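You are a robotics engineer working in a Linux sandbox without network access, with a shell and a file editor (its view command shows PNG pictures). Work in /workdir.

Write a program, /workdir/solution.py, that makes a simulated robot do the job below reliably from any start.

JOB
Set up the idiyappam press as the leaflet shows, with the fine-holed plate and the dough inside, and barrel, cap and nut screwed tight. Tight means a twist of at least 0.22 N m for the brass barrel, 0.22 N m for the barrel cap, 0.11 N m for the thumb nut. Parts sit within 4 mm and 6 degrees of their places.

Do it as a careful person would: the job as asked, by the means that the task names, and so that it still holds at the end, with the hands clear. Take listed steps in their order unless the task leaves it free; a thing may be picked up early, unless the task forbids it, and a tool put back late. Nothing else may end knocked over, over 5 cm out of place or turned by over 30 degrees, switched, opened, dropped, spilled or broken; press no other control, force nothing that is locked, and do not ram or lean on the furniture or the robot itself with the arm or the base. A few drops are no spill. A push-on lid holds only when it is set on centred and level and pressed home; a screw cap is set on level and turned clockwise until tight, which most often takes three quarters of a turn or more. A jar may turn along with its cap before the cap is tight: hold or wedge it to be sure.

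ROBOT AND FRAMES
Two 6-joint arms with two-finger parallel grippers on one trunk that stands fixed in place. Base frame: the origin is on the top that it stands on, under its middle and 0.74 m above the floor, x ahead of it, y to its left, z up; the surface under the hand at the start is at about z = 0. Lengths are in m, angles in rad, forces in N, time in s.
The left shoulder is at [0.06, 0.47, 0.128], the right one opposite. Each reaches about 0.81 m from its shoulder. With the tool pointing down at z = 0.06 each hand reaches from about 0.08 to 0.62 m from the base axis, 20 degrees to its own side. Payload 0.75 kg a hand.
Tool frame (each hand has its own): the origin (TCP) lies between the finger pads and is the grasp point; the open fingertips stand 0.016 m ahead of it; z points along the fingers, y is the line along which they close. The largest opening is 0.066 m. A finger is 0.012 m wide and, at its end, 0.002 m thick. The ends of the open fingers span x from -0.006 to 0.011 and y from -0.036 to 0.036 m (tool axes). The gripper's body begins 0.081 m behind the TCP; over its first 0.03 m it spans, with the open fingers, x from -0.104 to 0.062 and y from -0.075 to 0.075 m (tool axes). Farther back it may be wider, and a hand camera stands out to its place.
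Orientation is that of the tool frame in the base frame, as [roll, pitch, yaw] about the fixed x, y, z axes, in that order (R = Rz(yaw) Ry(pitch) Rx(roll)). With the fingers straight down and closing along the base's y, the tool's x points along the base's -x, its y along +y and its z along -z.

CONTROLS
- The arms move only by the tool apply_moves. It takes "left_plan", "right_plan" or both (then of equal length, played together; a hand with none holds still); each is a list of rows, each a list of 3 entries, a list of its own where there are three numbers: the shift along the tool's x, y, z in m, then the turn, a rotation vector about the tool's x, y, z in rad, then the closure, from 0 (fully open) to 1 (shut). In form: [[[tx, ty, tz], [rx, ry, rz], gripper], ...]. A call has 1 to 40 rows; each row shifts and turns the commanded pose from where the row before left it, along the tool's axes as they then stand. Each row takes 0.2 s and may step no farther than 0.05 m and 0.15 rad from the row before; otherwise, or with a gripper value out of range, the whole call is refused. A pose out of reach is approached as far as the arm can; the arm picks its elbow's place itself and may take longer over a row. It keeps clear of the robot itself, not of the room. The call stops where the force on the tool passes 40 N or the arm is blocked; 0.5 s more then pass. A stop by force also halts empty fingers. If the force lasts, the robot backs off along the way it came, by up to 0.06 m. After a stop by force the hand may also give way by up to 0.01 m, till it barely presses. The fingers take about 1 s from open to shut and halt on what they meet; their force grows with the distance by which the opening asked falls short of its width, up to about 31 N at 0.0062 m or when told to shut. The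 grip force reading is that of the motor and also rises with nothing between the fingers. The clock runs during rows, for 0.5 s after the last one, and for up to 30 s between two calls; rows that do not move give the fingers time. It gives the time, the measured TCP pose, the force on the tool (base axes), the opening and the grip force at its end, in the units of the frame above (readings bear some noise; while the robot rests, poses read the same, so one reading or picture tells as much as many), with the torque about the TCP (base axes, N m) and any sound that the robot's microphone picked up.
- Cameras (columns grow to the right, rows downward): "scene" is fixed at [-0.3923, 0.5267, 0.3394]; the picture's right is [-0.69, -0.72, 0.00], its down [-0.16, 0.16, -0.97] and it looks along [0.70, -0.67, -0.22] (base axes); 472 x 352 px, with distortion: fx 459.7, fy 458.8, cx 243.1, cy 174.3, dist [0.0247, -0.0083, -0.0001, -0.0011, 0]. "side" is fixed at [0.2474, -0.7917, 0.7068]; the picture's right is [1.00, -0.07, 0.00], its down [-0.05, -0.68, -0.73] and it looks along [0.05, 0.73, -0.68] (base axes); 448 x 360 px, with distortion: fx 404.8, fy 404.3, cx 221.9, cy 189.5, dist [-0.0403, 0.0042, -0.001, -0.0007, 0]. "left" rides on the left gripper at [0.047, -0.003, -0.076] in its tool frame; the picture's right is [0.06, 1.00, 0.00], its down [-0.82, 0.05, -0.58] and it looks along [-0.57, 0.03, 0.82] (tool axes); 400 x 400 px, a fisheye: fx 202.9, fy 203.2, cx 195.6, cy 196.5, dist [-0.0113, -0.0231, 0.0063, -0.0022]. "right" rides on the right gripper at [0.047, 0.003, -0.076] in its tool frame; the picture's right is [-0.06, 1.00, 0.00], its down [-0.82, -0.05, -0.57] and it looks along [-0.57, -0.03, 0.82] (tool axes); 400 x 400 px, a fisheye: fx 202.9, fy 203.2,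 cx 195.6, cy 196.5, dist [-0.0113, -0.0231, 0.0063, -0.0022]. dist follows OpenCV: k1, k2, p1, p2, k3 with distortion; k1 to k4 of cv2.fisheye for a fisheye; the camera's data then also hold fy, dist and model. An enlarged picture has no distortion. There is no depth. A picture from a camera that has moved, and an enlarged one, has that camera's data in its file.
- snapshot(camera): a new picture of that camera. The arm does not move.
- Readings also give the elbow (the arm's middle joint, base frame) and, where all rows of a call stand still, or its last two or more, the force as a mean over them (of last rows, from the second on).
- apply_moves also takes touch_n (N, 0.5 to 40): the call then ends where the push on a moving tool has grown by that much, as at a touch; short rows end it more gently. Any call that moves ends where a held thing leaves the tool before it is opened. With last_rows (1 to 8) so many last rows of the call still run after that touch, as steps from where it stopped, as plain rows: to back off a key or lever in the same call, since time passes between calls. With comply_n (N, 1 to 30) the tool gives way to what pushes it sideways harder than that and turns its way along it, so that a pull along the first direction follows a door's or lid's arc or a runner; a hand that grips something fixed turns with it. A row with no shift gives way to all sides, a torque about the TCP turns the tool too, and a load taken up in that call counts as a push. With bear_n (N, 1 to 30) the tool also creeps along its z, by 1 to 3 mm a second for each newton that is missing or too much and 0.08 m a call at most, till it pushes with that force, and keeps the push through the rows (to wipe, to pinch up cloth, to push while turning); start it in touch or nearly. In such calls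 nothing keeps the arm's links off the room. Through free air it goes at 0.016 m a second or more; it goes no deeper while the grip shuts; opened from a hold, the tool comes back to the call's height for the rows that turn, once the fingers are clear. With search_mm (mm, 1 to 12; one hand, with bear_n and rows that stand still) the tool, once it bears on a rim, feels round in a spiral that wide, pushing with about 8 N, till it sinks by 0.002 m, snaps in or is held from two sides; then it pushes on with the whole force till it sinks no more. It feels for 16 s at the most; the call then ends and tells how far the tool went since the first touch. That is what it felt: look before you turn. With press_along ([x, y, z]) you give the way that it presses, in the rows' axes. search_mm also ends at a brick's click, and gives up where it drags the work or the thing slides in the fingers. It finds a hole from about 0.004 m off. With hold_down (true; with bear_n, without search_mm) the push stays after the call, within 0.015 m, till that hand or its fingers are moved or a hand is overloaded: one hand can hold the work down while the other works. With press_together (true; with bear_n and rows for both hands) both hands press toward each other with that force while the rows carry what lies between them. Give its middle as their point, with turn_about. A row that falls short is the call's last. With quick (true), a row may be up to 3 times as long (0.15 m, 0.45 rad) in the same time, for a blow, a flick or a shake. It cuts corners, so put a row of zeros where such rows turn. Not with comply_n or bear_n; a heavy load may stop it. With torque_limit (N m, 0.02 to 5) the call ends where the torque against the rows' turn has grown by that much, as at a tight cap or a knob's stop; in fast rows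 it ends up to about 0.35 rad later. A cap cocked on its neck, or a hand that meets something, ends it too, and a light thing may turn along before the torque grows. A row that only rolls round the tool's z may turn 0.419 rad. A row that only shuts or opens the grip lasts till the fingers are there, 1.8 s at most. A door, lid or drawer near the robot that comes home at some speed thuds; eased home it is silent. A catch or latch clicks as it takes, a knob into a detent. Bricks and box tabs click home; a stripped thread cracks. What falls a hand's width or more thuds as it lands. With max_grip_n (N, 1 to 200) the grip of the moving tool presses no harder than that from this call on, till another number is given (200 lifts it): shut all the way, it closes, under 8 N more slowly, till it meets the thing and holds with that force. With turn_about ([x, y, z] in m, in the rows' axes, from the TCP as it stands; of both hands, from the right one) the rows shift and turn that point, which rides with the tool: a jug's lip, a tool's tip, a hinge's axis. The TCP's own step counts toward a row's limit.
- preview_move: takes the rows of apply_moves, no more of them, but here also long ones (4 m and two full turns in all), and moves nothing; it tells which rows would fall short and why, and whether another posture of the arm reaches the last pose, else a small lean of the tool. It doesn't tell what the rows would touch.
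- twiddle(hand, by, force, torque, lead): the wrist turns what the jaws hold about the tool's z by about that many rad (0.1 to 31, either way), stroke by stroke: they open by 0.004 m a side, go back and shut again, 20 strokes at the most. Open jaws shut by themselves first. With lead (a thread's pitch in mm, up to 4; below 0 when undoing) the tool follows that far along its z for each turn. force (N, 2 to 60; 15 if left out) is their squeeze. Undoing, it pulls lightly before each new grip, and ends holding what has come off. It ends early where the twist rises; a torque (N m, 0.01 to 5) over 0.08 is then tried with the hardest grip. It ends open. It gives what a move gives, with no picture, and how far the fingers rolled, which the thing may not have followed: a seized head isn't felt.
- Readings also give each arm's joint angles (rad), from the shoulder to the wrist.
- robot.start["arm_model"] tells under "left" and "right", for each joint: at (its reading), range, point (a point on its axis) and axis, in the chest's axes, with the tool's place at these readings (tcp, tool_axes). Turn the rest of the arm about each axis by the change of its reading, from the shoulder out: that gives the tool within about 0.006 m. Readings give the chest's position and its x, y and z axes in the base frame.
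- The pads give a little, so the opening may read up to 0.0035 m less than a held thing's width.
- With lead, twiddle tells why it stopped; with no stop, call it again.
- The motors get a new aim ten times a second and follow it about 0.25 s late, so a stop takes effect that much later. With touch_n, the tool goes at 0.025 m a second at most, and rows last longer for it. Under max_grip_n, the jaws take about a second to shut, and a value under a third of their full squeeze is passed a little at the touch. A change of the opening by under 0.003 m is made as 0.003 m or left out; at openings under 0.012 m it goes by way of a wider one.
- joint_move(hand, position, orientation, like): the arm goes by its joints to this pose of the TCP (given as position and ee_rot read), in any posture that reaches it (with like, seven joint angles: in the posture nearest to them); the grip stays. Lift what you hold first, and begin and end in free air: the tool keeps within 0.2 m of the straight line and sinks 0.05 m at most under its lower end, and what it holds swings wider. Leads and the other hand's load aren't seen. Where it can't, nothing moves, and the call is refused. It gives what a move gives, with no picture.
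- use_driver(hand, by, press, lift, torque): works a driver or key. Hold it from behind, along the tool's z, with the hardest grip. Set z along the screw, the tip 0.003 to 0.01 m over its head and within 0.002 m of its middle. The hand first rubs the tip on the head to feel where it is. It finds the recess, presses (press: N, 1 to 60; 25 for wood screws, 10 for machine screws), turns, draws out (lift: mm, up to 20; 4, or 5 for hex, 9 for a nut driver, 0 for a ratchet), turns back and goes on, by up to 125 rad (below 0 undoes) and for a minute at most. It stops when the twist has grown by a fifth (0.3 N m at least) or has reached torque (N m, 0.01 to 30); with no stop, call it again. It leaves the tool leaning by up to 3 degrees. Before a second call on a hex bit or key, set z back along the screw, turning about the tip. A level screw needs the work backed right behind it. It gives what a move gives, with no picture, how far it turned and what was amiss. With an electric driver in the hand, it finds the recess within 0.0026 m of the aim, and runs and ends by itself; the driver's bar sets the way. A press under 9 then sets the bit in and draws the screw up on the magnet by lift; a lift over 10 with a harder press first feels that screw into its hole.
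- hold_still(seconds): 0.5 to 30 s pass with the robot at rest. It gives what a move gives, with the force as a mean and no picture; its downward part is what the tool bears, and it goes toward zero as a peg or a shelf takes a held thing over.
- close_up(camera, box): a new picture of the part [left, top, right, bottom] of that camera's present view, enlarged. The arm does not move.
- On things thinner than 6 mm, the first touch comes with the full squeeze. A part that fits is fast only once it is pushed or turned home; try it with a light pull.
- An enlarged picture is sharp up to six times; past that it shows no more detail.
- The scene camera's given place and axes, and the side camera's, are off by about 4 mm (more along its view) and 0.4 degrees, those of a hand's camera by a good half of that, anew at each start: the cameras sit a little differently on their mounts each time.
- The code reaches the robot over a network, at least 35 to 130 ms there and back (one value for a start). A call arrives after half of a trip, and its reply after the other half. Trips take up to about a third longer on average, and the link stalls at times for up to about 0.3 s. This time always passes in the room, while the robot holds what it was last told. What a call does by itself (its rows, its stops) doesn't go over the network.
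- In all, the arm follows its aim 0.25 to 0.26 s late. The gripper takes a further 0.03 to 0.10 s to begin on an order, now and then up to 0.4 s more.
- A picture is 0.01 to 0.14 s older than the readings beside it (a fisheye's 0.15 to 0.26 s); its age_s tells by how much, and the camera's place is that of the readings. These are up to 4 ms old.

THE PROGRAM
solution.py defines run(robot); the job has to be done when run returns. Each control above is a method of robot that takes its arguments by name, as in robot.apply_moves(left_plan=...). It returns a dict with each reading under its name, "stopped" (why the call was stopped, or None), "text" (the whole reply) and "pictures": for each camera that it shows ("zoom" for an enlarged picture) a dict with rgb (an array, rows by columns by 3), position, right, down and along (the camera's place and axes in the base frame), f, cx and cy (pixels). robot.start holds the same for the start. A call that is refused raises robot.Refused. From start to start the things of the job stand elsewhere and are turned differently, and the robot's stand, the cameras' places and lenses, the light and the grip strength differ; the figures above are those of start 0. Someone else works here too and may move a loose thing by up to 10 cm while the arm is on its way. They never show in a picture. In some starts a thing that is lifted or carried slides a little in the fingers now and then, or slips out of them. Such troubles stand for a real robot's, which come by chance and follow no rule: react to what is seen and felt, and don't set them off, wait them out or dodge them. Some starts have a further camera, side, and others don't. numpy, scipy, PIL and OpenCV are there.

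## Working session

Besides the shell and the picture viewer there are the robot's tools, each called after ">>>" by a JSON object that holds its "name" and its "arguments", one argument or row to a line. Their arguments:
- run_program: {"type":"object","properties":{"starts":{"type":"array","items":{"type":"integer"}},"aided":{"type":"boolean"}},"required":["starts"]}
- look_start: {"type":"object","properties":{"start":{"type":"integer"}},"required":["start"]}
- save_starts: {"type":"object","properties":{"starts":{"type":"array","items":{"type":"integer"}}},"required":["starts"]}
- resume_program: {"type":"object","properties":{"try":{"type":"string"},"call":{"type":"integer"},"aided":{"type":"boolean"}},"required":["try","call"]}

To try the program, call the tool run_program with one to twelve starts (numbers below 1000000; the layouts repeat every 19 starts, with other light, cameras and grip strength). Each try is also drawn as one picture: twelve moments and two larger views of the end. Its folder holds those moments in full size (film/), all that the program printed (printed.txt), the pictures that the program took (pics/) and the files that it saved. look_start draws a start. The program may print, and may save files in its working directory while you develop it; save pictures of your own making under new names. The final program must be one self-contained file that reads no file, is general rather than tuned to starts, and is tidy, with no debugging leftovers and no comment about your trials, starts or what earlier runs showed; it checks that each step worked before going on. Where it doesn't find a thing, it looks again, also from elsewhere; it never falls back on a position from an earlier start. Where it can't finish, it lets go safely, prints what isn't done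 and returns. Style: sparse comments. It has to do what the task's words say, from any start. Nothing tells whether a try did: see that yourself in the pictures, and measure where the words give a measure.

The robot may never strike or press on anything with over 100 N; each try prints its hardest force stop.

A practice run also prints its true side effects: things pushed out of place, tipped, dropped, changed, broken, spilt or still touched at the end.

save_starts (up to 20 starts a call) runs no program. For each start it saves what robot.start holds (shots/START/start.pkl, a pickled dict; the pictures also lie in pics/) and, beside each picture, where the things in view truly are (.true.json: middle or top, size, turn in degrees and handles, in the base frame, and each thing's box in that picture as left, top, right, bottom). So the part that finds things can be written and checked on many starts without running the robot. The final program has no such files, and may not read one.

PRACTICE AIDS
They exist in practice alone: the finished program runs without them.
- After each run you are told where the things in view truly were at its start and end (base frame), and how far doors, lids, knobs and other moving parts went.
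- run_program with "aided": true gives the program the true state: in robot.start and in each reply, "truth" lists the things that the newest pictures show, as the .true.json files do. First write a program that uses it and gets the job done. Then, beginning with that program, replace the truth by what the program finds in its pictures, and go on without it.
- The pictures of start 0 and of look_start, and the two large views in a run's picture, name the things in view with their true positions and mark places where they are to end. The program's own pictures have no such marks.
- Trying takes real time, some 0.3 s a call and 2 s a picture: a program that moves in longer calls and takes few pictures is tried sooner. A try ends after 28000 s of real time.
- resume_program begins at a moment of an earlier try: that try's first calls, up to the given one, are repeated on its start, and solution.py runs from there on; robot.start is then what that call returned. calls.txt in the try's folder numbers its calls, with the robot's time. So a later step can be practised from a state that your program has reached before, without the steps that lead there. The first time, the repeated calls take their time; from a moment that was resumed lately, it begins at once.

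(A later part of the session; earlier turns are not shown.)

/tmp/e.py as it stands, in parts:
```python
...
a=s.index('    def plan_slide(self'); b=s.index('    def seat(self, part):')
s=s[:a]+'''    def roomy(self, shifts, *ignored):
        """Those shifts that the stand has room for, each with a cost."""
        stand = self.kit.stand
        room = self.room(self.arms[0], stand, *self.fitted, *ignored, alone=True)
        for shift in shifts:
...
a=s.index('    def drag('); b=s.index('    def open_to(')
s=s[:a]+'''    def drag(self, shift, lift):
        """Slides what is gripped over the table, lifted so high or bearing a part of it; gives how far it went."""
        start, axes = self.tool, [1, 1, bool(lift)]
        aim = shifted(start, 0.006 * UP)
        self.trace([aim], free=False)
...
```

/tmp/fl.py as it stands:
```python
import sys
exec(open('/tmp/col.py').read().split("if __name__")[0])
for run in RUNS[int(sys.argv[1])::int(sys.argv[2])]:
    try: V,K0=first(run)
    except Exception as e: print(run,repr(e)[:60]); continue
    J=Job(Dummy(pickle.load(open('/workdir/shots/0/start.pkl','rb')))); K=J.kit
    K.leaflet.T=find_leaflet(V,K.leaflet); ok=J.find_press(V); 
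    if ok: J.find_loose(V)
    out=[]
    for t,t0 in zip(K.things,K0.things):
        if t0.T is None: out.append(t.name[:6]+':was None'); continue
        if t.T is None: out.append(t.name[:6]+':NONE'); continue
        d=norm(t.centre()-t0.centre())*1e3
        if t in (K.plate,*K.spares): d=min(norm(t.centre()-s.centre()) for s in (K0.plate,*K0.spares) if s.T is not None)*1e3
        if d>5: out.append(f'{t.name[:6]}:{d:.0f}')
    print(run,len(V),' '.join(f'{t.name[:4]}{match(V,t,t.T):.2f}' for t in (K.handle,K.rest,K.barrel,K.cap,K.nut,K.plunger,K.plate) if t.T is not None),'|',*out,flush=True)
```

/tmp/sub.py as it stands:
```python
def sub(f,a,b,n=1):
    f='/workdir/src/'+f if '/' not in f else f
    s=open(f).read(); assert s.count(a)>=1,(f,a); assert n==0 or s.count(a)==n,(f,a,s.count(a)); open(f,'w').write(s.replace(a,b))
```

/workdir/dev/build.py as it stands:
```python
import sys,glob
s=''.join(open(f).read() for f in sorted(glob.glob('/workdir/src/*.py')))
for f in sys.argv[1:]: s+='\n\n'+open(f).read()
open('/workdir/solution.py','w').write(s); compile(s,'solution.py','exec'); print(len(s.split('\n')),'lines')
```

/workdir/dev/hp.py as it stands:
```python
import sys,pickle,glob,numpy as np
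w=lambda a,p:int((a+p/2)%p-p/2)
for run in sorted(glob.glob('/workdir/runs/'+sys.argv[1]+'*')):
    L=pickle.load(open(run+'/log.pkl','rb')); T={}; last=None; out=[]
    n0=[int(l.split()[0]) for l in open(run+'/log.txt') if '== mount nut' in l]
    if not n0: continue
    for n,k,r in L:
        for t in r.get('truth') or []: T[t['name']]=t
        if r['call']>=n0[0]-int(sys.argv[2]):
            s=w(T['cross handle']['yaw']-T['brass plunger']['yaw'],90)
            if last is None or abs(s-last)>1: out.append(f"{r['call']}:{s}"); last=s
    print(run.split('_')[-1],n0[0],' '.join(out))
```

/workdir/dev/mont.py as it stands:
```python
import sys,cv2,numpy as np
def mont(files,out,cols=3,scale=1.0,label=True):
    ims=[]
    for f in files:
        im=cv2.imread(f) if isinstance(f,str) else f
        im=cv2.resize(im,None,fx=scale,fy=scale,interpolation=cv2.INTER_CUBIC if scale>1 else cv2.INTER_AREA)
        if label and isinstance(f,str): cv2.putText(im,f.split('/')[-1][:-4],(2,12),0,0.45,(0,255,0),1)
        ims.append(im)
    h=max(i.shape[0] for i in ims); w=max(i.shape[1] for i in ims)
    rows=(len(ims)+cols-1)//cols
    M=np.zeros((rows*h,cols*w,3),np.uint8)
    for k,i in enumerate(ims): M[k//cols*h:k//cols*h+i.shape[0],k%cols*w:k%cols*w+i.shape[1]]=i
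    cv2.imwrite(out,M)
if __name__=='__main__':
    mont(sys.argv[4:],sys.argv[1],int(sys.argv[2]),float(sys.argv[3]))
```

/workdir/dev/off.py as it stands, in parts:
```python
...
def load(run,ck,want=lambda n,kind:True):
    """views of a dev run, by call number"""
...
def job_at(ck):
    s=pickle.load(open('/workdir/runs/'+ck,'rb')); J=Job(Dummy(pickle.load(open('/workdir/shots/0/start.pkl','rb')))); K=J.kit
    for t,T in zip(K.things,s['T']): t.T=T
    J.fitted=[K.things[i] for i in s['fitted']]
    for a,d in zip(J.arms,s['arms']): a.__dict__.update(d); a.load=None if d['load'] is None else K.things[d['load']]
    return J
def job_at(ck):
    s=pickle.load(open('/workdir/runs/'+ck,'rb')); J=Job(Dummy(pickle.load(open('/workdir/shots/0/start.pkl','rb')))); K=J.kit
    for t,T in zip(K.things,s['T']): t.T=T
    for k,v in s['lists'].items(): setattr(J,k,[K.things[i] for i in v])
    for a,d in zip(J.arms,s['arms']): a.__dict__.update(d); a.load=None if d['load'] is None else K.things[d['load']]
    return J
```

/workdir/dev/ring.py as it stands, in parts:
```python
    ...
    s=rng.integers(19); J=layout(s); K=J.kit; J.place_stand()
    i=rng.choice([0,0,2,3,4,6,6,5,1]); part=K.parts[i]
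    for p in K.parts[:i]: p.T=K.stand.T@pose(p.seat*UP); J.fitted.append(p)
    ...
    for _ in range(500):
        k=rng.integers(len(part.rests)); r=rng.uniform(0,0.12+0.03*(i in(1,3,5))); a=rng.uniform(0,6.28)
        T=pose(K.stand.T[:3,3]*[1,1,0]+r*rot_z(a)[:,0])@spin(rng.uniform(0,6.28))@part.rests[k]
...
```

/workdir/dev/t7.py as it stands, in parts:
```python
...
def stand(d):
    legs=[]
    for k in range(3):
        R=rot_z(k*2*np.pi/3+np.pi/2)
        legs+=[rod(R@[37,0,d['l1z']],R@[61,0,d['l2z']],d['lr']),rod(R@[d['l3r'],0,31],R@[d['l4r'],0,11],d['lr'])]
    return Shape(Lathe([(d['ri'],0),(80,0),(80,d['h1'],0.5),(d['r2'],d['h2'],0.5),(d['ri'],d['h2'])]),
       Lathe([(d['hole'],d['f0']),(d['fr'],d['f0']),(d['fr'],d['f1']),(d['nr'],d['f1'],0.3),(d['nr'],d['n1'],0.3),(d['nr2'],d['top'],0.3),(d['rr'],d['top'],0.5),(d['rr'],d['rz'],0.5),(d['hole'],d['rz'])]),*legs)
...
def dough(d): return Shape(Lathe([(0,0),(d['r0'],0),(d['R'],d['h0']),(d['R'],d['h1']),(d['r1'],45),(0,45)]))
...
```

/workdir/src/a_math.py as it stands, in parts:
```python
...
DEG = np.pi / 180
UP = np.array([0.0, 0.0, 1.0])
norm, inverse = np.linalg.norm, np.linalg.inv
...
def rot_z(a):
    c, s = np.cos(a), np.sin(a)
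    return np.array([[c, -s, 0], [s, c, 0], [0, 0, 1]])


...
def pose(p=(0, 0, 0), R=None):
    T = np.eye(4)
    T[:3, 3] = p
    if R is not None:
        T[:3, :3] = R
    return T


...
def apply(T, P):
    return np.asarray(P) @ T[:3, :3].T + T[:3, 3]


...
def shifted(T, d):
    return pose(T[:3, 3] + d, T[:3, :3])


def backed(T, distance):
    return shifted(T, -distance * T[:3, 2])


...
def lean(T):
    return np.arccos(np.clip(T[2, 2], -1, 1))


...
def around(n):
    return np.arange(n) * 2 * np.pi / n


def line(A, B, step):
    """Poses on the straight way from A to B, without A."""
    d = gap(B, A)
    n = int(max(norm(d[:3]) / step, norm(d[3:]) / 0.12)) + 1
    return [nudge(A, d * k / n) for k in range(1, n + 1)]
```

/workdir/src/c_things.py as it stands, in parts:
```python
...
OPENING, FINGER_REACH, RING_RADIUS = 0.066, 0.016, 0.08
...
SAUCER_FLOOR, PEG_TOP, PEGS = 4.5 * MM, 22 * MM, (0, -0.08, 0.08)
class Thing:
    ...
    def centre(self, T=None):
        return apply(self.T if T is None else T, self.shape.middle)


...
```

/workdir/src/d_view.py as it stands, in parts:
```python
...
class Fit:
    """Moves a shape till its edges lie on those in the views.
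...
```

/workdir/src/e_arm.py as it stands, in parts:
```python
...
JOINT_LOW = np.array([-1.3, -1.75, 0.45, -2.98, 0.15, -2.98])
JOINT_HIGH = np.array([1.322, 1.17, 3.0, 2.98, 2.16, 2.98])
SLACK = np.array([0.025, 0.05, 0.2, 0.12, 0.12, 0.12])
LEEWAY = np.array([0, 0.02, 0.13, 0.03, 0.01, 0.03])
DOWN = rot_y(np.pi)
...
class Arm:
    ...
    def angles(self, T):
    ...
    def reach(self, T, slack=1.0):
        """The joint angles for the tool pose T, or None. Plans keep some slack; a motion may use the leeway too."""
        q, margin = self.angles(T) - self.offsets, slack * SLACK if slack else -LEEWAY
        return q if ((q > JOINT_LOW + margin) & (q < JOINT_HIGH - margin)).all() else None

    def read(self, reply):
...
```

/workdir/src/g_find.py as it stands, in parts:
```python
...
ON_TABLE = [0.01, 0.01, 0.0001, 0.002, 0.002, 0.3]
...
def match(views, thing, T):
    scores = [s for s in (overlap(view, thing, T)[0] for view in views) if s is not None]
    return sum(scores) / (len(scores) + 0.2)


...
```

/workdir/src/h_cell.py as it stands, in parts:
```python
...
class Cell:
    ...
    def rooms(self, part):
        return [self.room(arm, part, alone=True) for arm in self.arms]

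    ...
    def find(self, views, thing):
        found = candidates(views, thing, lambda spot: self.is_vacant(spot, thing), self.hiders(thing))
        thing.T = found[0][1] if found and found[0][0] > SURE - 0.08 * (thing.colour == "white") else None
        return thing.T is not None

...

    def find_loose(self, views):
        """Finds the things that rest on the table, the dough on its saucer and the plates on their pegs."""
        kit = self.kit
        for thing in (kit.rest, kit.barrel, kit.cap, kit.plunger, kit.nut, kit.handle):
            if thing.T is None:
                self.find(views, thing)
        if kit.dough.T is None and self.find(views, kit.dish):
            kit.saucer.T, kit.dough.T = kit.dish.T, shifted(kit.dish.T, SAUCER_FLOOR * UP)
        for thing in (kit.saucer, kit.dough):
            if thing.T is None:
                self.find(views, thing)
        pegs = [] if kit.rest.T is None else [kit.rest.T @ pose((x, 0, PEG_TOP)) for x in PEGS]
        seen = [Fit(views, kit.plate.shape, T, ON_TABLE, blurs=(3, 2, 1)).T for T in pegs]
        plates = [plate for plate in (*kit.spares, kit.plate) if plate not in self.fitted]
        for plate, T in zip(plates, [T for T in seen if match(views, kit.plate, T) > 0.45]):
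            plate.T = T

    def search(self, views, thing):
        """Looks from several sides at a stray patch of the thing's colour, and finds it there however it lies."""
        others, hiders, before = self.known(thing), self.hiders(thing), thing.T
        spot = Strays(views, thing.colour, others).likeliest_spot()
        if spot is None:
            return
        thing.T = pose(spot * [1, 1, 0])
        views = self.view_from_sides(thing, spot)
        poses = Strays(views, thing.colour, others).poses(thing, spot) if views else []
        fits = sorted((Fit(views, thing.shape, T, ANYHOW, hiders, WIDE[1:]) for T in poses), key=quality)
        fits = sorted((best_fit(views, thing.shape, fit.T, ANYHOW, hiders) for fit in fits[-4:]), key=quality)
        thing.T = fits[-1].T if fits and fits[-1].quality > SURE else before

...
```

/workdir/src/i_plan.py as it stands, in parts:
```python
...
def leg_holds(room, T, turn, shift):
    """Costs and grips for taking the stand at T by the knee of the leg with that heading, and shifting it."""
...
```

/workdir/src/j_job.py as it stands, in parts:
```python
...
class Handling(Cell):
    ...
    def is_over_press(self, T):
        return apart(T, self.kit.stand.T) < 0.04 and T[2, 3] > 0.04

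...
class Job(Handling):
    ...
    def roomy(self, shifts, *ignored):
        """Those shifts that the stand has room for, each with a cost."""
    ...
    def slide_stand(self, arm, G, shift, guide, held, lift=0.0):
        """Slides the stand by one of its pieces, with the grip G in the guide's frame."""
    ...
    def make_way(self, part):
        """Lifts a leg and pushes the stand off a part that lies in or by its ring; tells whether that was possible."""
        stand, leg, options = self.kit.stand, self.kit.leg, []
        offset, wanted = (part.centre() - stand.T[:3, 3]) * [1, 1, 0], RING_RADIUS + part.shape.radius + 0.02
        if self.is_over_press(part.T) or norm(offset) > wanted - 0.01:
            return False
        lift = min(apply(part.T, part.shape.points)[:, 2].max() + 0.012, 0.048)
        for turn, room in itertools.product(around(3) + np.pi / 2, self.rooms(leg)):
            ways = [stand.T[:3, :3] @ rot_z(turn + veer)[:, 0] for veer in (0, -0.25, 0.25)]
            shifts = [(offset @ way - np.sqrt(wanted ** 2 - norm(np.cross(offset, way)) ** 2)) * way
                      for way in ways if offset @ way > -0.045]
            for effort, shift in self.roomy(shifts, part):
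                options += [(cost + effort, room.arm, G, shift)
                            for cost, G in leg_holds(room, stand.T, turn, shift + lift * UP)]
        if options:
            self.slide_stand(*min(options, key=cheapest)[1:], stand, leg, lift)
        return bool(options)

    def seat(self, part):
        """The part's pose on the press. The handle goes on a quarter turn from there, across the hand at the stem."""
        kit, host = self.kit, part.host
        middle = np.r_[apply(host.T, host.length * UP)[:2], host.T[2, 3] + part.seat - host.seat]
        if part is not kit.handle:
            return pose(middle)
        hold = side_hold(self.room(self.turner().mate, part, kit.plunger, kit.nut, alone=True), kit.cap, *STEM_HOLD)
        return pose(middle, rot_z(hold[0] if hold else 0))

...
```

```bash
cd /workdir; cat /tmp/r1.txt | sort -k2,2 -k4,4; grep -v "^ *[0-9]* *[0-9]* *fit" runs/076_start46/log.txt | grep -n -B6 -A14 " x the stand is not\| x the left arm cannot" | cut -c1-220 | head -90
```

```text
11 barrel rest 0 r148 hop left 0  cpu 0
18 barrel rest 0 r138 hop right 15  cpu 0
7 barrel rest 0 r133 hop left 30  cpu 0
11 barrel rest 1 r118 hop right 37  cpu 0
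4 barrel rest 1 r142 hop left 8 via cpu 6
6 barrel rest 1 r138 hop right 37  cpu 0
3 barrel rest 2 r147 hop left 40 via cpu 7
0 cap rest 0 r115 hop right 0  cpu 1
11 cap rest 0 r116 way False 0 rakes 0 STUCK cpu 12
16 cap rest 0 r31 way True 103 way False 0 rakes 11 STUCK cpu 35
6 cap rest 0 r14 way True 119 placed 18 hop right 0  cpu 13
6 cap rest 0 r31 way True 132 hop right 0  cpu 12
1 cap rest 2 r4 way True 131 placed 124 hop left 50 via cpu 44
11 cap rest 2 r17 way False 0 rakes 0 STUCK cpu 12
12 cap rest 2 r18 way True 116 placed 43 hop left 50 via cpu 28
15 cap rest 2 r20 way True 124 hop left 40 via cpu 30
18 cap rest 2 r27 way True 117 placed 62 hop right 45 via cpu 44
8 cap rest 2 r17 way True 146 hop left 50 via cpu 37
17 dough rest 0 r32 way True 160 hop right 15  cpu 16
9 dough rest 1 r35 way False 0 rakes 0 STUCK cpu 13
10 fine-h rest 0 r30 way False 0 rakes 0 STUCK cpu 5
14 fine-h rest 0 r24 way True 102 hop left 15  cpu 12
17 fine-h rest 0 r116 hop left 0  cpu 1
18 fine-h rest 0 r33 way True 97 placed 75 hop right 15  cpu 11
4 fine-h rest 0 r6 way True 131 hop right 0  cpu 10
7 fine-h rest 0 r19 way False 0 rakes 0 STUCK cpu 9
8 fine-h rest 0 r16 way True 110 hop right 0  cpu 11
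9 fine-h rest 0 r10 way False 0 rakes 0 STUCK cpu 7
9 fine-h rest 0 r34 way False 0 rakes 0 STUCK cpu 7
12 handle rest 0 r104 way True 186 placed 18 hop right 0 via cpu 6
16 handle rest 0 r145 hop left 0 via cpu 3
18 handle rest 0 r124 hop right 0  cpu 0
6 handle rest 0 r137 hop right 40 via cpu 2
1 nut rest 0 r8 way True 116 placed 79 hop left 15  cpu 30
2 nut rest 0 r35 way True 93 hop right 0  cpu 24
7 nut rest 0 r26 way False 0 rakes 0 STUCK cpu 22
8 nut rest 0 r8 way True 120 hop right 15  cpu 23
13 nut rest 1 r27 way True 141 hop right 50 via cpu 37
3 nut rest 1 r37 way False 0 rakes 0 STUCK cpu 20
6 nut rest 1 r104 way True 24 hop right 50 via cpu 30
14 nut rest 2 r109 hop right 40 via cpu 23
14 nut rest 2 r23 way True 99 hop right 40 via cpu 52
15 nut rest 2 r16 way True 108 hop left 50 via cpu 36
8 nut rest 2 r7 way True 119 hop left 40 via cpu 46
2 plunge rest 0 r146 hop right 0  cpu 0
12 plunge rest 1 r145 way False 0 rakes 113 STUCK cpu 8
13 plunge rest 1 r149 hop right 41 via cpu 4
16 plunge rest 1 r136 hop left 41 via cpu 5
2 plunge rest 1 r104 hop left 41 via cpu 4
3 plunge rest 1 r4 way False 0 rakes 0 STUCK cpu 9
5 plunge rest 1 r105 way True 56 placed 16 hop left 41 via cpu 10
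9 plunge rest 1 r119 hop right 41 via cpu 3
11-  61  132    hole_count . [402 279 24]L0
12-  61  132    -> hole_count 61 
13-  61  132   -> take_stock  stand [-3  0  1] fine-ho [-4  0  2] barrel [-3 -1  0] dough [-3 -1  0] plunger [-5 -1  0] cap [-3  0  0] handle [-4  1  0] nut [-4  0 -1] leaflet [-2 -1 -1] plate r [-4  0 -5] saucer [-3 -1 
14-  61  132  == mount fine-holed plate: ck_61
15-  61  132  mount fine-ho
16-  61  132   place_stand
17:  64  141    x the stand is not where it was
18:  64  141   x the stand is not where it was
19-  64  141  == recover: ck_64
20-  64  141  recover fine-ho
21-  64  141   free_hands
22-  66  144   take_stock fine-ho
23-  83  180    find_press (.,.,.,.)
24-  83  180    -> find_press True 
25-  83  180    search (.,.,.,.) fine-ho
26-  83  180    -> search  fine-ho [ 1 80  0] [407 359 22]L0 true [0.406, 0.279, 0.026] yaw -93.0 tilt 0
27-  86  196    hole_count . [407 360 24]L0
28-  86  196    -> hole_count 1 
29-  88  199    hole_count . [403 279 24]L0
30-  88  199    -> hole_count 61 
31-  88  199   -> take_stock  stand [0 0 1] fine-ho [-3  0  2] barrel [-3 -1  0] dough [-3  0  0] plunger [-4 -1  0] cap [-3  0  0] handle [-3  1  0] nut [-4  0 -1] leaflet [-2 -1 -1] plate r [-4  0 -5] saucer [-3  0 -1]
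32-  88  199  == mount fine-holed plate: ck_88
--
154- 364  594    -> lower True left [ 0.1 -0.6  0.5 -0.1 -0.1  0.2]
155- 367  596    entry [ -0.4   0.4 101.2  -0.1   0.2   0.2]
156- 367  596    insert left cap [193 29 128]L0
157- 367  596     lower left [193 29 136]L0 0.0015
158- 391  628     -> lower True left [-0.3  0.2 -0.1  0.2  0.1 -0.1]
159- 391  628    -> insert True 
160: 392  629    x the left arm cannot go straight to its place
161: 392  629   x the left arm cannot go straight to its place
162- 392  629  == recover: ck_392
163- 392  629  recover cap
164- 392  629   free_hands
165- 396  633   take_stock cap
166- 413  668    find_press (.,.,.,.)
167- 413  668    -> find_press True 
168- 437  746    find_press (.,.,.,.)
169- 437  746    -> find_press True 
170- 437  746    search (.,.,.,.) cap
171- 437  746    -> search  cap [ 216  333 -120] [411 351 28]L90 true [0.197, 0.03, 0.148] yaw 77.0 tilt 0
172- 437  746   -> take_stock  stand [-3 -1  1] fine-ho [-3  0  0] barrel [-3 -1  0] dough [-3 -1 -1] plunger [-3  0  1] cap [ 216  333 -120] handle [-4  1  0] nut [-3 -1 -1] leaflet [-2 -1 -1] plate r [-4  0 -5] saucer 
173- 437  746   find_on_press cap
174- 439  761    look_round left cap [0.01 0.02 0.02]
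175- 440  761    -> look_round True 
```

```bash
cd /workdir; tail -8 runs/079_start32/log.txt | cut -c1-200; cat > /tmp/sl.py <<'E'
import pickle,glob,re,numpy as np
for f in sorted(glob.glob('/workdir/runs/0[4-7]*/ck_0.pkl')):
    d=f[:-9]
    try: L=pickle.load(open(d+'/log.pkl','rb'))
    except: continue
    txt=open(d+'/log.txt').read(); out=[]
    for i,(n,k,r) in enumerate(L):
        if r.get('stopped') and 'left the tool' in str(r['stopped']):
            side='left' if 'left_plan' in k else 'right'; p=np.array(r[side+'_position'])
            part=[m.group(2) for m in re.finditer(r'^ *(\d+) +\d+ +== mount (\S+)',txt,re.M) if int(m.group(1))<=r['call']][-1]
            nm={'fine-holed':'fine-holed plate','barrel':'brass barrel','cap':'barrel cap','plunger':'brass plunger','nut':'thumb nut','handle':'cross handle','dough':'dough roll'}[part]
            T={}
            for _,_,r2 in L[i+1:i+25]:
                for t in r2.get('truth') or []: T.setdefault(t['name'],t)
            if nm in T and 'press stand' in T:
                s=np.array(T['press stand']['centre']); c=np.array(T[nm]['centre'])
                out.append(f"{part}: at r{np.hypot(*(p-s)[:2])*1e3:.0f} z{p[2]*1e3:.0f} -> r{np.hypot(*(c-s)[:2])*1e3:.0f} z{c[2]*1e3:.0f} t{T[nm]['tilt']}")
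            else: out.append(part+' ?')
    if out: print(d[14:],' | '.join(out))
E
python3 /tmp/sl.py
```

```text
 409  616    fit stand q0.74 d [ 0.2 -0.7 -0.7 -0.2  0.3 -0.1] at [256.8 -47.2  -0.5] L0.2 err [-1.1 -1.1 -0. ]
 411  618    fit stand q0.72 d [-0.3 -0.5 -0.8 -0.3  0.   0.1] at [256.4 -47.7  -1.3] L0.4 err [-1.4 -1.4 -0.8]
 413  619    fit stand q0.71 d [-0.5  0.5  1.   0.2 -0.1 -0.1] at [255.9 -47.2  -0.3] L0.3 err [-1.9 -1.   0.2]
 414  620    close_on right stand's
 415  622    -> close_on  w9.8
 422  627    !! right joints allow a turn about the tool's z of: [5.76, -0.349] | stopped in row 1 (right hand): the held thing left the tool; the commanded pose is now the measured one
 422  627    x the right arm was stopped on its way
 422  627   x the right arm was stopped on its way
042_start18 fine-holed: at r11 z120 -> r343 z26 t0
042_start5 fine-holed: at r11 z116 -> r290 z26 t0 | fine-holed: at r12 z111 -> r287 z26 t0 | fine-holed: at r12 z113 -> r284 z26 t0 | fine-holed: at r11 z114 -> r282 z26 t0 | fine-holed: at r11 z112 -> r278 z26 t0Traceback (most recent call last):
  File "/tmp/sl.py", line 11, in <module>
    nm={'fine-holed':'fine-holed plate','barrel':'brass barrel','cap':'barrel cap','plunger':'brass plunger','nut':'thumb nut','handle':'cross handle','dough':'dough roll'}[part]
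       ~~~~~~~~~~~~~~~~~~~~~~~~~~~~~~~~~~~~~~~~~~~~~~~~~~~~~~~~~~~~~~~~~~~~~~~~~~~~~~~~~~~~~~~~~~~~~~~~~~~~~~~~~~~~~~~~~~~~~~~~~~~~~~~~~~~~~~~~~~~~~~~~~~~~~~~~~~~~~~~~~~~~~^^^^^^
KeyError: 'nut:'
```

```bash
cd /workdir; sed -i "s/m.group(2) for/m.group(2).rstrip(':') for/; s/L\[i+1:i+25\]/L[i+1:i+30]/; s/T.setdefault(t\['name'\],t)/T[t['name']]=t/" /tmp/sl.py; python3 /tmp/sl.py | cut -c1-250
```

```text
042_start18 fine-holed: at r11 z120 -> r343 z26 t0
042_start5 fine-holed: at r11 z116 -> r290 z26 t0 | fine-holed: at r12 z111 -> r287 z26 t0 | fine-holed: at r12 z113 -> r284 z26 t0 | fine-holed: at r11 z114 -> r282 z26 t0 | fine-holed: at r11 z112 -> r278 z26 t0
048_start40 nut: at r185 z271 -> r219 z10 t0
048_start44 fine-holed: at r137 z148 -> r122 z15 t31
048_start49 nut: at r176 z60 -> r215 z10 t180
048_start50 barrel: at r197 z147 -> r125 z29 t97
048_start54 barrel: at r39 z129 -> r0 z100 t0
048_start55 fine-holed: at r251 z149 -> r252 z26 t0 | cap: at r456 z63 -> r467 z12 t0
069_start27 barrel: at r170 z149 -> r187 z29 t97
069_start33 barrel: at r529 z67 -> r533 z29 t97 | dough: at r159 z190 -> r126 z19 t90 | nut: at r371 z63 -> r392 z10 t180
069_start39 barrel: at r353 z163 -> r464 z29 t97 | cap: at r487 z159 -> r514 z12 t0
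069_start48 plunger: at r153 z193 -> r147 z12 t100
076_start35 fine-holed: at r302 z78 -> r306 z26 t0
076_start57 fine-holed: at r18 z158 -> r30 z4 t0
076_start64 fine-holed: at r129 z146 -> r106 z4 t0
076_start71 handle: at r425 z148 -> r396 z8 t180
076_start80 handle: at r279 z58 -> r274 z8 t0
```

```bash
cd /workdir; python3 dev/lg.py 076_start46 386 445 | cut -c1-330; python3 - <<'E'
exec(open('/workdir/dev/off.py').read())
for ck in sorted(glob.glob('/workdir/runs/076_start46/ck_*.pkl'),key=lambda f:int(f.split('_')[-1][:-4]))[2:12]:
    J=job_at(ck.split('runs/')[1]); print(ck[-10:],[None if t.T is None else (t.T[:3,3]*1e3).round() for t in (*J.kit.spares,J.kit.rest)])
E
```

```text
# 076_start46
391 628 -> lower True left [-0.3 0.2 -0.1 0.2 0.1 -0.1]
391 628 -> insert True
392 629 x the left arm cannot go straight to its place
392 629 x the left arm cannot go straight to its place
392 629 == recover: ck_392
392 629 recover cap
392 629 free_hands
396 633 take_stock cap
413 668 find_press (.,.,.,.)
413 668 -> find_press True
437 746 find_press (.,.,.,.)
437 746 -> find_press True
437 746 search (.,.,.,.) cap
437 746 -> search cap [216 333 -120] [411 351 28]L90 true [0.197, 0.03, 0.148] yaw 77.0 tilt 0
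437 746 -> take_stock stand [-3 -1 1] fine-ho [-3 0 0] barrel [-3 -1 0] dough [-3 -1 -1] plunger [-3 0 1] cap [216 333 -120] handle [-4 1 0] nut [-3 -1 -1] leaflet [-2 -1 -1] plate r [-4 0 -
437 746 find_on_press cap
439 761 look_round left cap [0.01 0.02 0.02]
440 761 -> look_round True
440 761 is_seated left cap 0.0080
441 761 fit stand q0.70 d [-0.5 1.1 0.1 0. 0. -0.4] at [193.7 30.1 0.1] L0.0 err [-3.2 0.1 0.6]
442 761 fit barrel q0.80 d [0.1 -0. -0.4 -0. -0. -0. ] at [193.9 30.1 59.7] L0.0 err [-3.1 0.2 -0.3]
443 761 fit cap q0.77 d [0. 0.1 -0.2 0.4 -0.1 -0. ] at [193.8 30.1 135.6] L0.4 err [-3. 0. -0.4]
443 761 -> is_seated True
443 761 == mount cap: ck_443
443 761 mount cap
443 761 == tighten cap: ck_443
443 761 tighten cap
443 761 screw left cap 0.3080
443 761 stroke left cap 5.2000 0.3080
/ck_64.pkl [array([407., 359.,  24.]), array([398., 199.,  22.]), array([402., 279.,  -0.])]
/ck_88.pkl [array([407., 360.,  24.]), array([398., 199.,  22.]), array([402., 279.,  -0.])]
ck_136.pkl [array([407., 360.,  24.]), array([398., 199.,  22.]), array([402., 279.,  -0.])]
ck_182.pkl [array([407., 360.,  24.]), array([398., 199.,  22.]), array([402., 279.,  -0.])]
ck_251.pkl [array([407., 360.,  24.]), array([398., 199.,  22.]), array([402., 279.,  -0.])]
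ck_288.pkl [array([407., 360.,  24.]), array([398., 199.,  22.]), array([402., 279.,  -0.])]
ck_327.pkl [array([407., 360.,  24.]), array([398., 199.,  22.]), array([402., 279.,  -0.])]
ck_392.pkl [array([407., 360.,  24.]), array([398., 199.,  22.]), array([402., 279.,  -0.])]
ck_443.pkl [array([398., 200.,  22.]), array([407., 360.,  22.]), array([402., 279.,  -0.])]
ck_515.pkl [array([398., 200.,  22.]), array([407., 360.,  22.]), array([402., 279.,  -0.])]
```

```bash
cd /workdir; python3 - <<'E'
exec(open('/workdir/dev/off.py').read())
J=job_at('076_start46/ck_392.pkl'); a=J.arms[0]; print(a.q,a.offsets)
for T in line(a.tool,backed(a.tool,0.096),0.03): print(a.angles(T)-a.offsets, lean(T)/DEG)
print(JOINT_LOW,JOINT_HIGH)
E
grep -B3 -A3 "x the dough is not seen" runs/076_start64/log.txt | head -24 | cut -c1-200; python3 dev/hp.py 076 12
```

```text
[ 1.32  0.37  1.29 -0.08  1.47  1.71] [-0.   -0.   -0.    0.01  0.02 -0.03]
[ 1.32  0.37  1.22 -0.08  1.55  1.71] 175.70998697561532
[ 1.32  0.37  1.13 -0.08  1.63  1.71] 175.70998697561532
[ 1.33  0.38  1.03 -0.08  1.72  1.7 ] 175.70998697561532
[ 1.33  0.41  0.91 -0.08  1.81  1.7 ] 175.70998697561532
[-1.3  -1.75  0.45 -2.98  0.15 -2.98] [1.32 1.17 3.   2.98 2.16 2.98]
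 300  580    fit stand q0.69 d [ 0.5  0.7 -0.2 -0.   0.1 -0.1] at [186.4 -64.5  -0.2] L0.1 err [ 3.5 -1.4  0.3]
 301  580    fit barrel q0.73 d [-0.1  0.4  0.4 -0.   0.1 -0. ] at [186.4 -64.   60.2] L0.1 err [ 3.3 -1.1  0.2]
 303  584    fit dough q0.53 d [-0.5 -0.6 -7.8 -0.9  0.2 -0.6] at [186.4 -62.6 156.3] L0.6 err [ 3.7 -1.2  5.8]
 303  584    x the dough is not seen between the fingers
 303  584   x the dough is not seen between the fingers
 303  584  == recover: ck_303
 303  584  recover dough
 303  584   free_hands
start110 427 415:13 420:-4 421:1
start21 444 432:-34 437:4 438:-1
start28 469 457:28 462:5 463:-1
start32 406 394:-27 399:-5 400:1
start41 510 498:-14 503:4 504:-2
start46 574 562:25 567:4 568:-1 664:-3
start64 559 547:27 552:-4 553:1
start69 441 429:-1 434:-5 435:1
start71 551 539:-26 544:5 545:-1
start80 495 483:32 488:5 489:-2
```

```bash
cd /workdir; cat > /tmp/e.py <<'E'
exec(open('/tmp/sub.py').read())
s=open('/workdir/src/h_cell.py').read()
a=s.index('    def find_loose(self'); b=s.index('    def search(self')
s=s[:a]+'''    def find_loose(self, views):
        """Finds the plates on their pegs, the things that rest on the table and the dough on its saucer."""
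        kit = self.kit
        if kit.rest.T is not None or self.find(views, kit.rest):
            pegs = [kit.rest.T @ pose((x, 0, PEG_TOP)) for x in PEGS]
            seen = [Fit(views, kit.plate.shape, T, ON_TABLE, blurs=(3, 2, 1)).T for T in pegs]
            plates = [plate for plate in (*kit.spares, kit.plate) if plate not in self.fitted]
            for plate, T in zip(plates, [T for T in seen if match(views, kit.plate, T) > 0.45]):
                plate.T = T
        for thing in (kit.barrel, kit.cap, kit.plunger, kit.nut, kit.handle):
            if thing.T is None:
                self.find(views, thing)
        if kit.dough.T is None and self.find(views, kit.dish):
            kit.saucer.T, kit.dough.T = kit.dish.T, shifted(kit.dish.T, SAUCER_FLOOR * UP)
        for thing in (kit.saucer, kit.dough):
            if thing.T is None:
                self.find(views, thing)

'''+s[b:]
open('/workdir/src/h_cell.py','w').write(s)
sub('j_job.py','for veer in (0, -0.25, 0.25)]','for veer in np.linspace(-0.6, 0.6, 7)]')
sub('j_job.py','''        lift = min(apply(part.T, part.shape.points)[:, 2].max() + 0.012, 0.048)
''','''        lift = min(apply(part.T, part.shape.points)[:, 2].max() + 0.012, 0.048) if norm(offset) < 0.075 else 0.0
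''')
sub('j_job.py','''            ways = [stand.T[:3, :3] @ rot_z(turn + veer)[:, 0] for veer in np.linspace(-0.6, 0.6, 7)]
            shifts = [(offset @ way - np.sqrt(wanted ** 2 - norm(np.cross(offset, way)) ** 2)) * way
                      for way in ways if offset @ way > -0.045]
            for effort, shift in self.roomy(shifts, part):
                options += [(cost + effort, room.arm, G, shift)
                            for cost, G in leg_holds(room, stand.T, turn, shift + lift * UP)]
''','''            way = stand.T[:3, :3] @ rot_z(turn + veer)[:, 0]
            shift = (offset @ way - np.sqrt(wanted ** 2 - norm(np.cross(offset, way)) ** 2)) * way
            for (effort, _), room in itertools.product(self.roomy([shift] * (offset @ way > -0.045), part), rooms):
                options += [(cost + effort + 4 * veer ** 2, room.arm, G, shift)
                            for cost, G in leg_holds(room, stand.T, turn, shift + lift * UP)]
''')
sub('j_job.py','''for turn, room in itertools.product(around(3) + np.pi / 2, self.rooms(leg)):''','''for turn, veer in itertools.product(around(3) + np.pi / 2, np.linspace(-0.6, 0.6, 7)):''')
sub('j_job.py','''stand, leg, options = self.kit.stand, self.kit.leg, []''','''stand, leg, rooms, options = self.kit.stand, self.kit.leg, self.rooms(None), []''')
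sub('e_arm.py','LEEWAY = np.array([0, 0.02','LEEWAY = np.array([0.015, 0.02')
sub('e_arm.py','''        return q if ((q > JOINT_LOW + margin) & (q < JOINT_HIGH - margin)).all() else None
''','''        if ((q > JOINT_LOW + margin) & (q < JOINT_HIGH - margin)).all():
            return np.r_[q[0].clip(JOINT_LOW[0], JOINT_HIGH[0]), q[1:]]  # the first joint has no more to give
        return None
''')
E
python3 /tmp/e.py; sed -n '/def make_way/,/return bool/p' src/j_job.py; pkill -f ring.py; sed -i 's/i=rng.choice(\[0,0,2,3,4,6,6,5,1\])/i=0/; s/r=rng.uniform(0,0.12+/r=rng.uniform(0,0.11+/' dev/ring.py; (OMP_NUM_THREADS=1 timeout 400 python3 dev/ring.py 1 40 > /tmp/r1.txt 2>&1 &); OMP_NUM_THREADS=1 timeout 400 python3 /tmp/fl.py 0 3 | grep -v "|$"; cat /tmp/r1.txt | sort -n
```

```text
    def make_way(self, part):
        """Lifts a leg and pushes the stand off a part that lies in or by its ring; tells whether that was possible."""
        stand, leg, rooms, options = self.kit.stand, self.kit.leg, self.rooms(None), []
        offset, wanted = (part.centre() - stand.T[:3, 3]) * [1, 1, 0], RING_RADIUS + part.shape.radius + 0.02
        if self.is_over_press(part.T) or norm(offset) > wanted - 0.01:
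            return False
        lift = min(apply(part.T, part.shape.points)[:, 2].max() + 0.012, 0.048) if norm(offset) < 0.075 else 0.0
        for turn, veer in itertools.product(around(3) + np.pi / 2, np.linspace(-0.6, 0.6, 7)):
            way = stand.T[:3, :3] @ rot_z(turn + veer)[:, 0]
            shift = (offset @ way - np.sqrt(wanted ** 2 - norm(np.cross(offset, way)) ** 2)) * way
            for (effort, _), room in itertools.product(self.roomy([shift] * (offset @ way > -0.045), part), rooms):
                options += [(cost + effort + 4 * veer ** 2, room.arm, G, shift)
                            for cost, G in leg_holds(room, stand.T, turn, shift + lift * UP)]
        if options:
            self.slide_stand(*min(options, key=cheapest)[1:], stand, leg, lift)
        return bool(options)
042_start1 18 hand0.80 plat0.87 barr0.74 cap0.86 nut0.75 plun0.75 fine0.86 | dough:was None saucer:was None
                                                          ~~~~~~~~^~~~~~~~~~~~~~~~~~~~~~~~~
                    ~~~~~~~~~~^^^^^^
    S=K.stand.T; ok=J.make_way(part); out.append(f'way {ok} {apart(S,K.stand.T)*1e3:.0f}')
    for (effort, _), room in itertools.product(self.roomy([shift] * (offset @ way > -0.045), part), rooms):
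  File "/workdir/dev/ring.py", line 26, in <module>
  File "/workdir/src/j_job.py", line 239, in make_way
Traceback (most recent call last):
TypeError: can't multiply sequence by non-int of type 'numpy.bool'
```

```bash
cd /workdir; cat > /tmp/e.py <<'E'
exec(open('/tmp/sub.py').read())
s=open('/workdir/src/j_job.py').read()
a=s.index('    def make_way(self'); b=s.index('    def seat(self, part):')
s=s[:a]+'''    def make_way(self, part):
        """Lifts a leg and pushes the stand off a part that lies in or by its ring; tells whether that was possible."""
        stand, leg, options = self.kit.stand, self.kit.leg, []
        offset, wanted = (part.centre() - stand.T[:3, 3]) * [1, 1, 0], RING_RADIUS + part.shape.radius + 0.02
        if self.is_over_press(part.T) or norm(offset) > wanted - 0.01:
            return False
        lift = min(apply(part.T, part.shape.points)[:, 2].max() + 0.012, 0.048) if norm(offset) < 0.075 else 0.0
        for turn, veer in itertools.product(around(3) + np.pi / 2, np.linspace(-0.6, 0.6, 7)):
            way = stand.T[:3, :3] @ rot_z(turn + veer)[:, 0]
            if offset @ way < -0.045:
                continue
            shifts = [(offset @ way - np.sqrt(wanted ** 2 - norm(np.cross(offset, way)) ** 2)) * way]
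            for (effort, shift), room in itertools.product(self.roomy(shifts, part), self.rooms(leg)):
                options += [(cost + effort + 4 * veer ** 2, room.arm, G, shift)
                            for cost, G in leg_holds(room, stand.T, turn, shift + lift * UP)]
        if options:
            self.slide_stand(*min(options, key=cheapest)[1:], stand, leg, lift)
        return bool(options)

'''+s[b:]
open('/workdir/src/j_job.py','w').write(s)
E
python3 /tmp/e.py; python3 dev/build.py dev/o_dev.py; (OMP_NUM_THREADS=1 timeout 900 python3 dev/ring.py 1 50 > /tmp/r1.txt 2>&1 &)
```

```text
2218 lines
```

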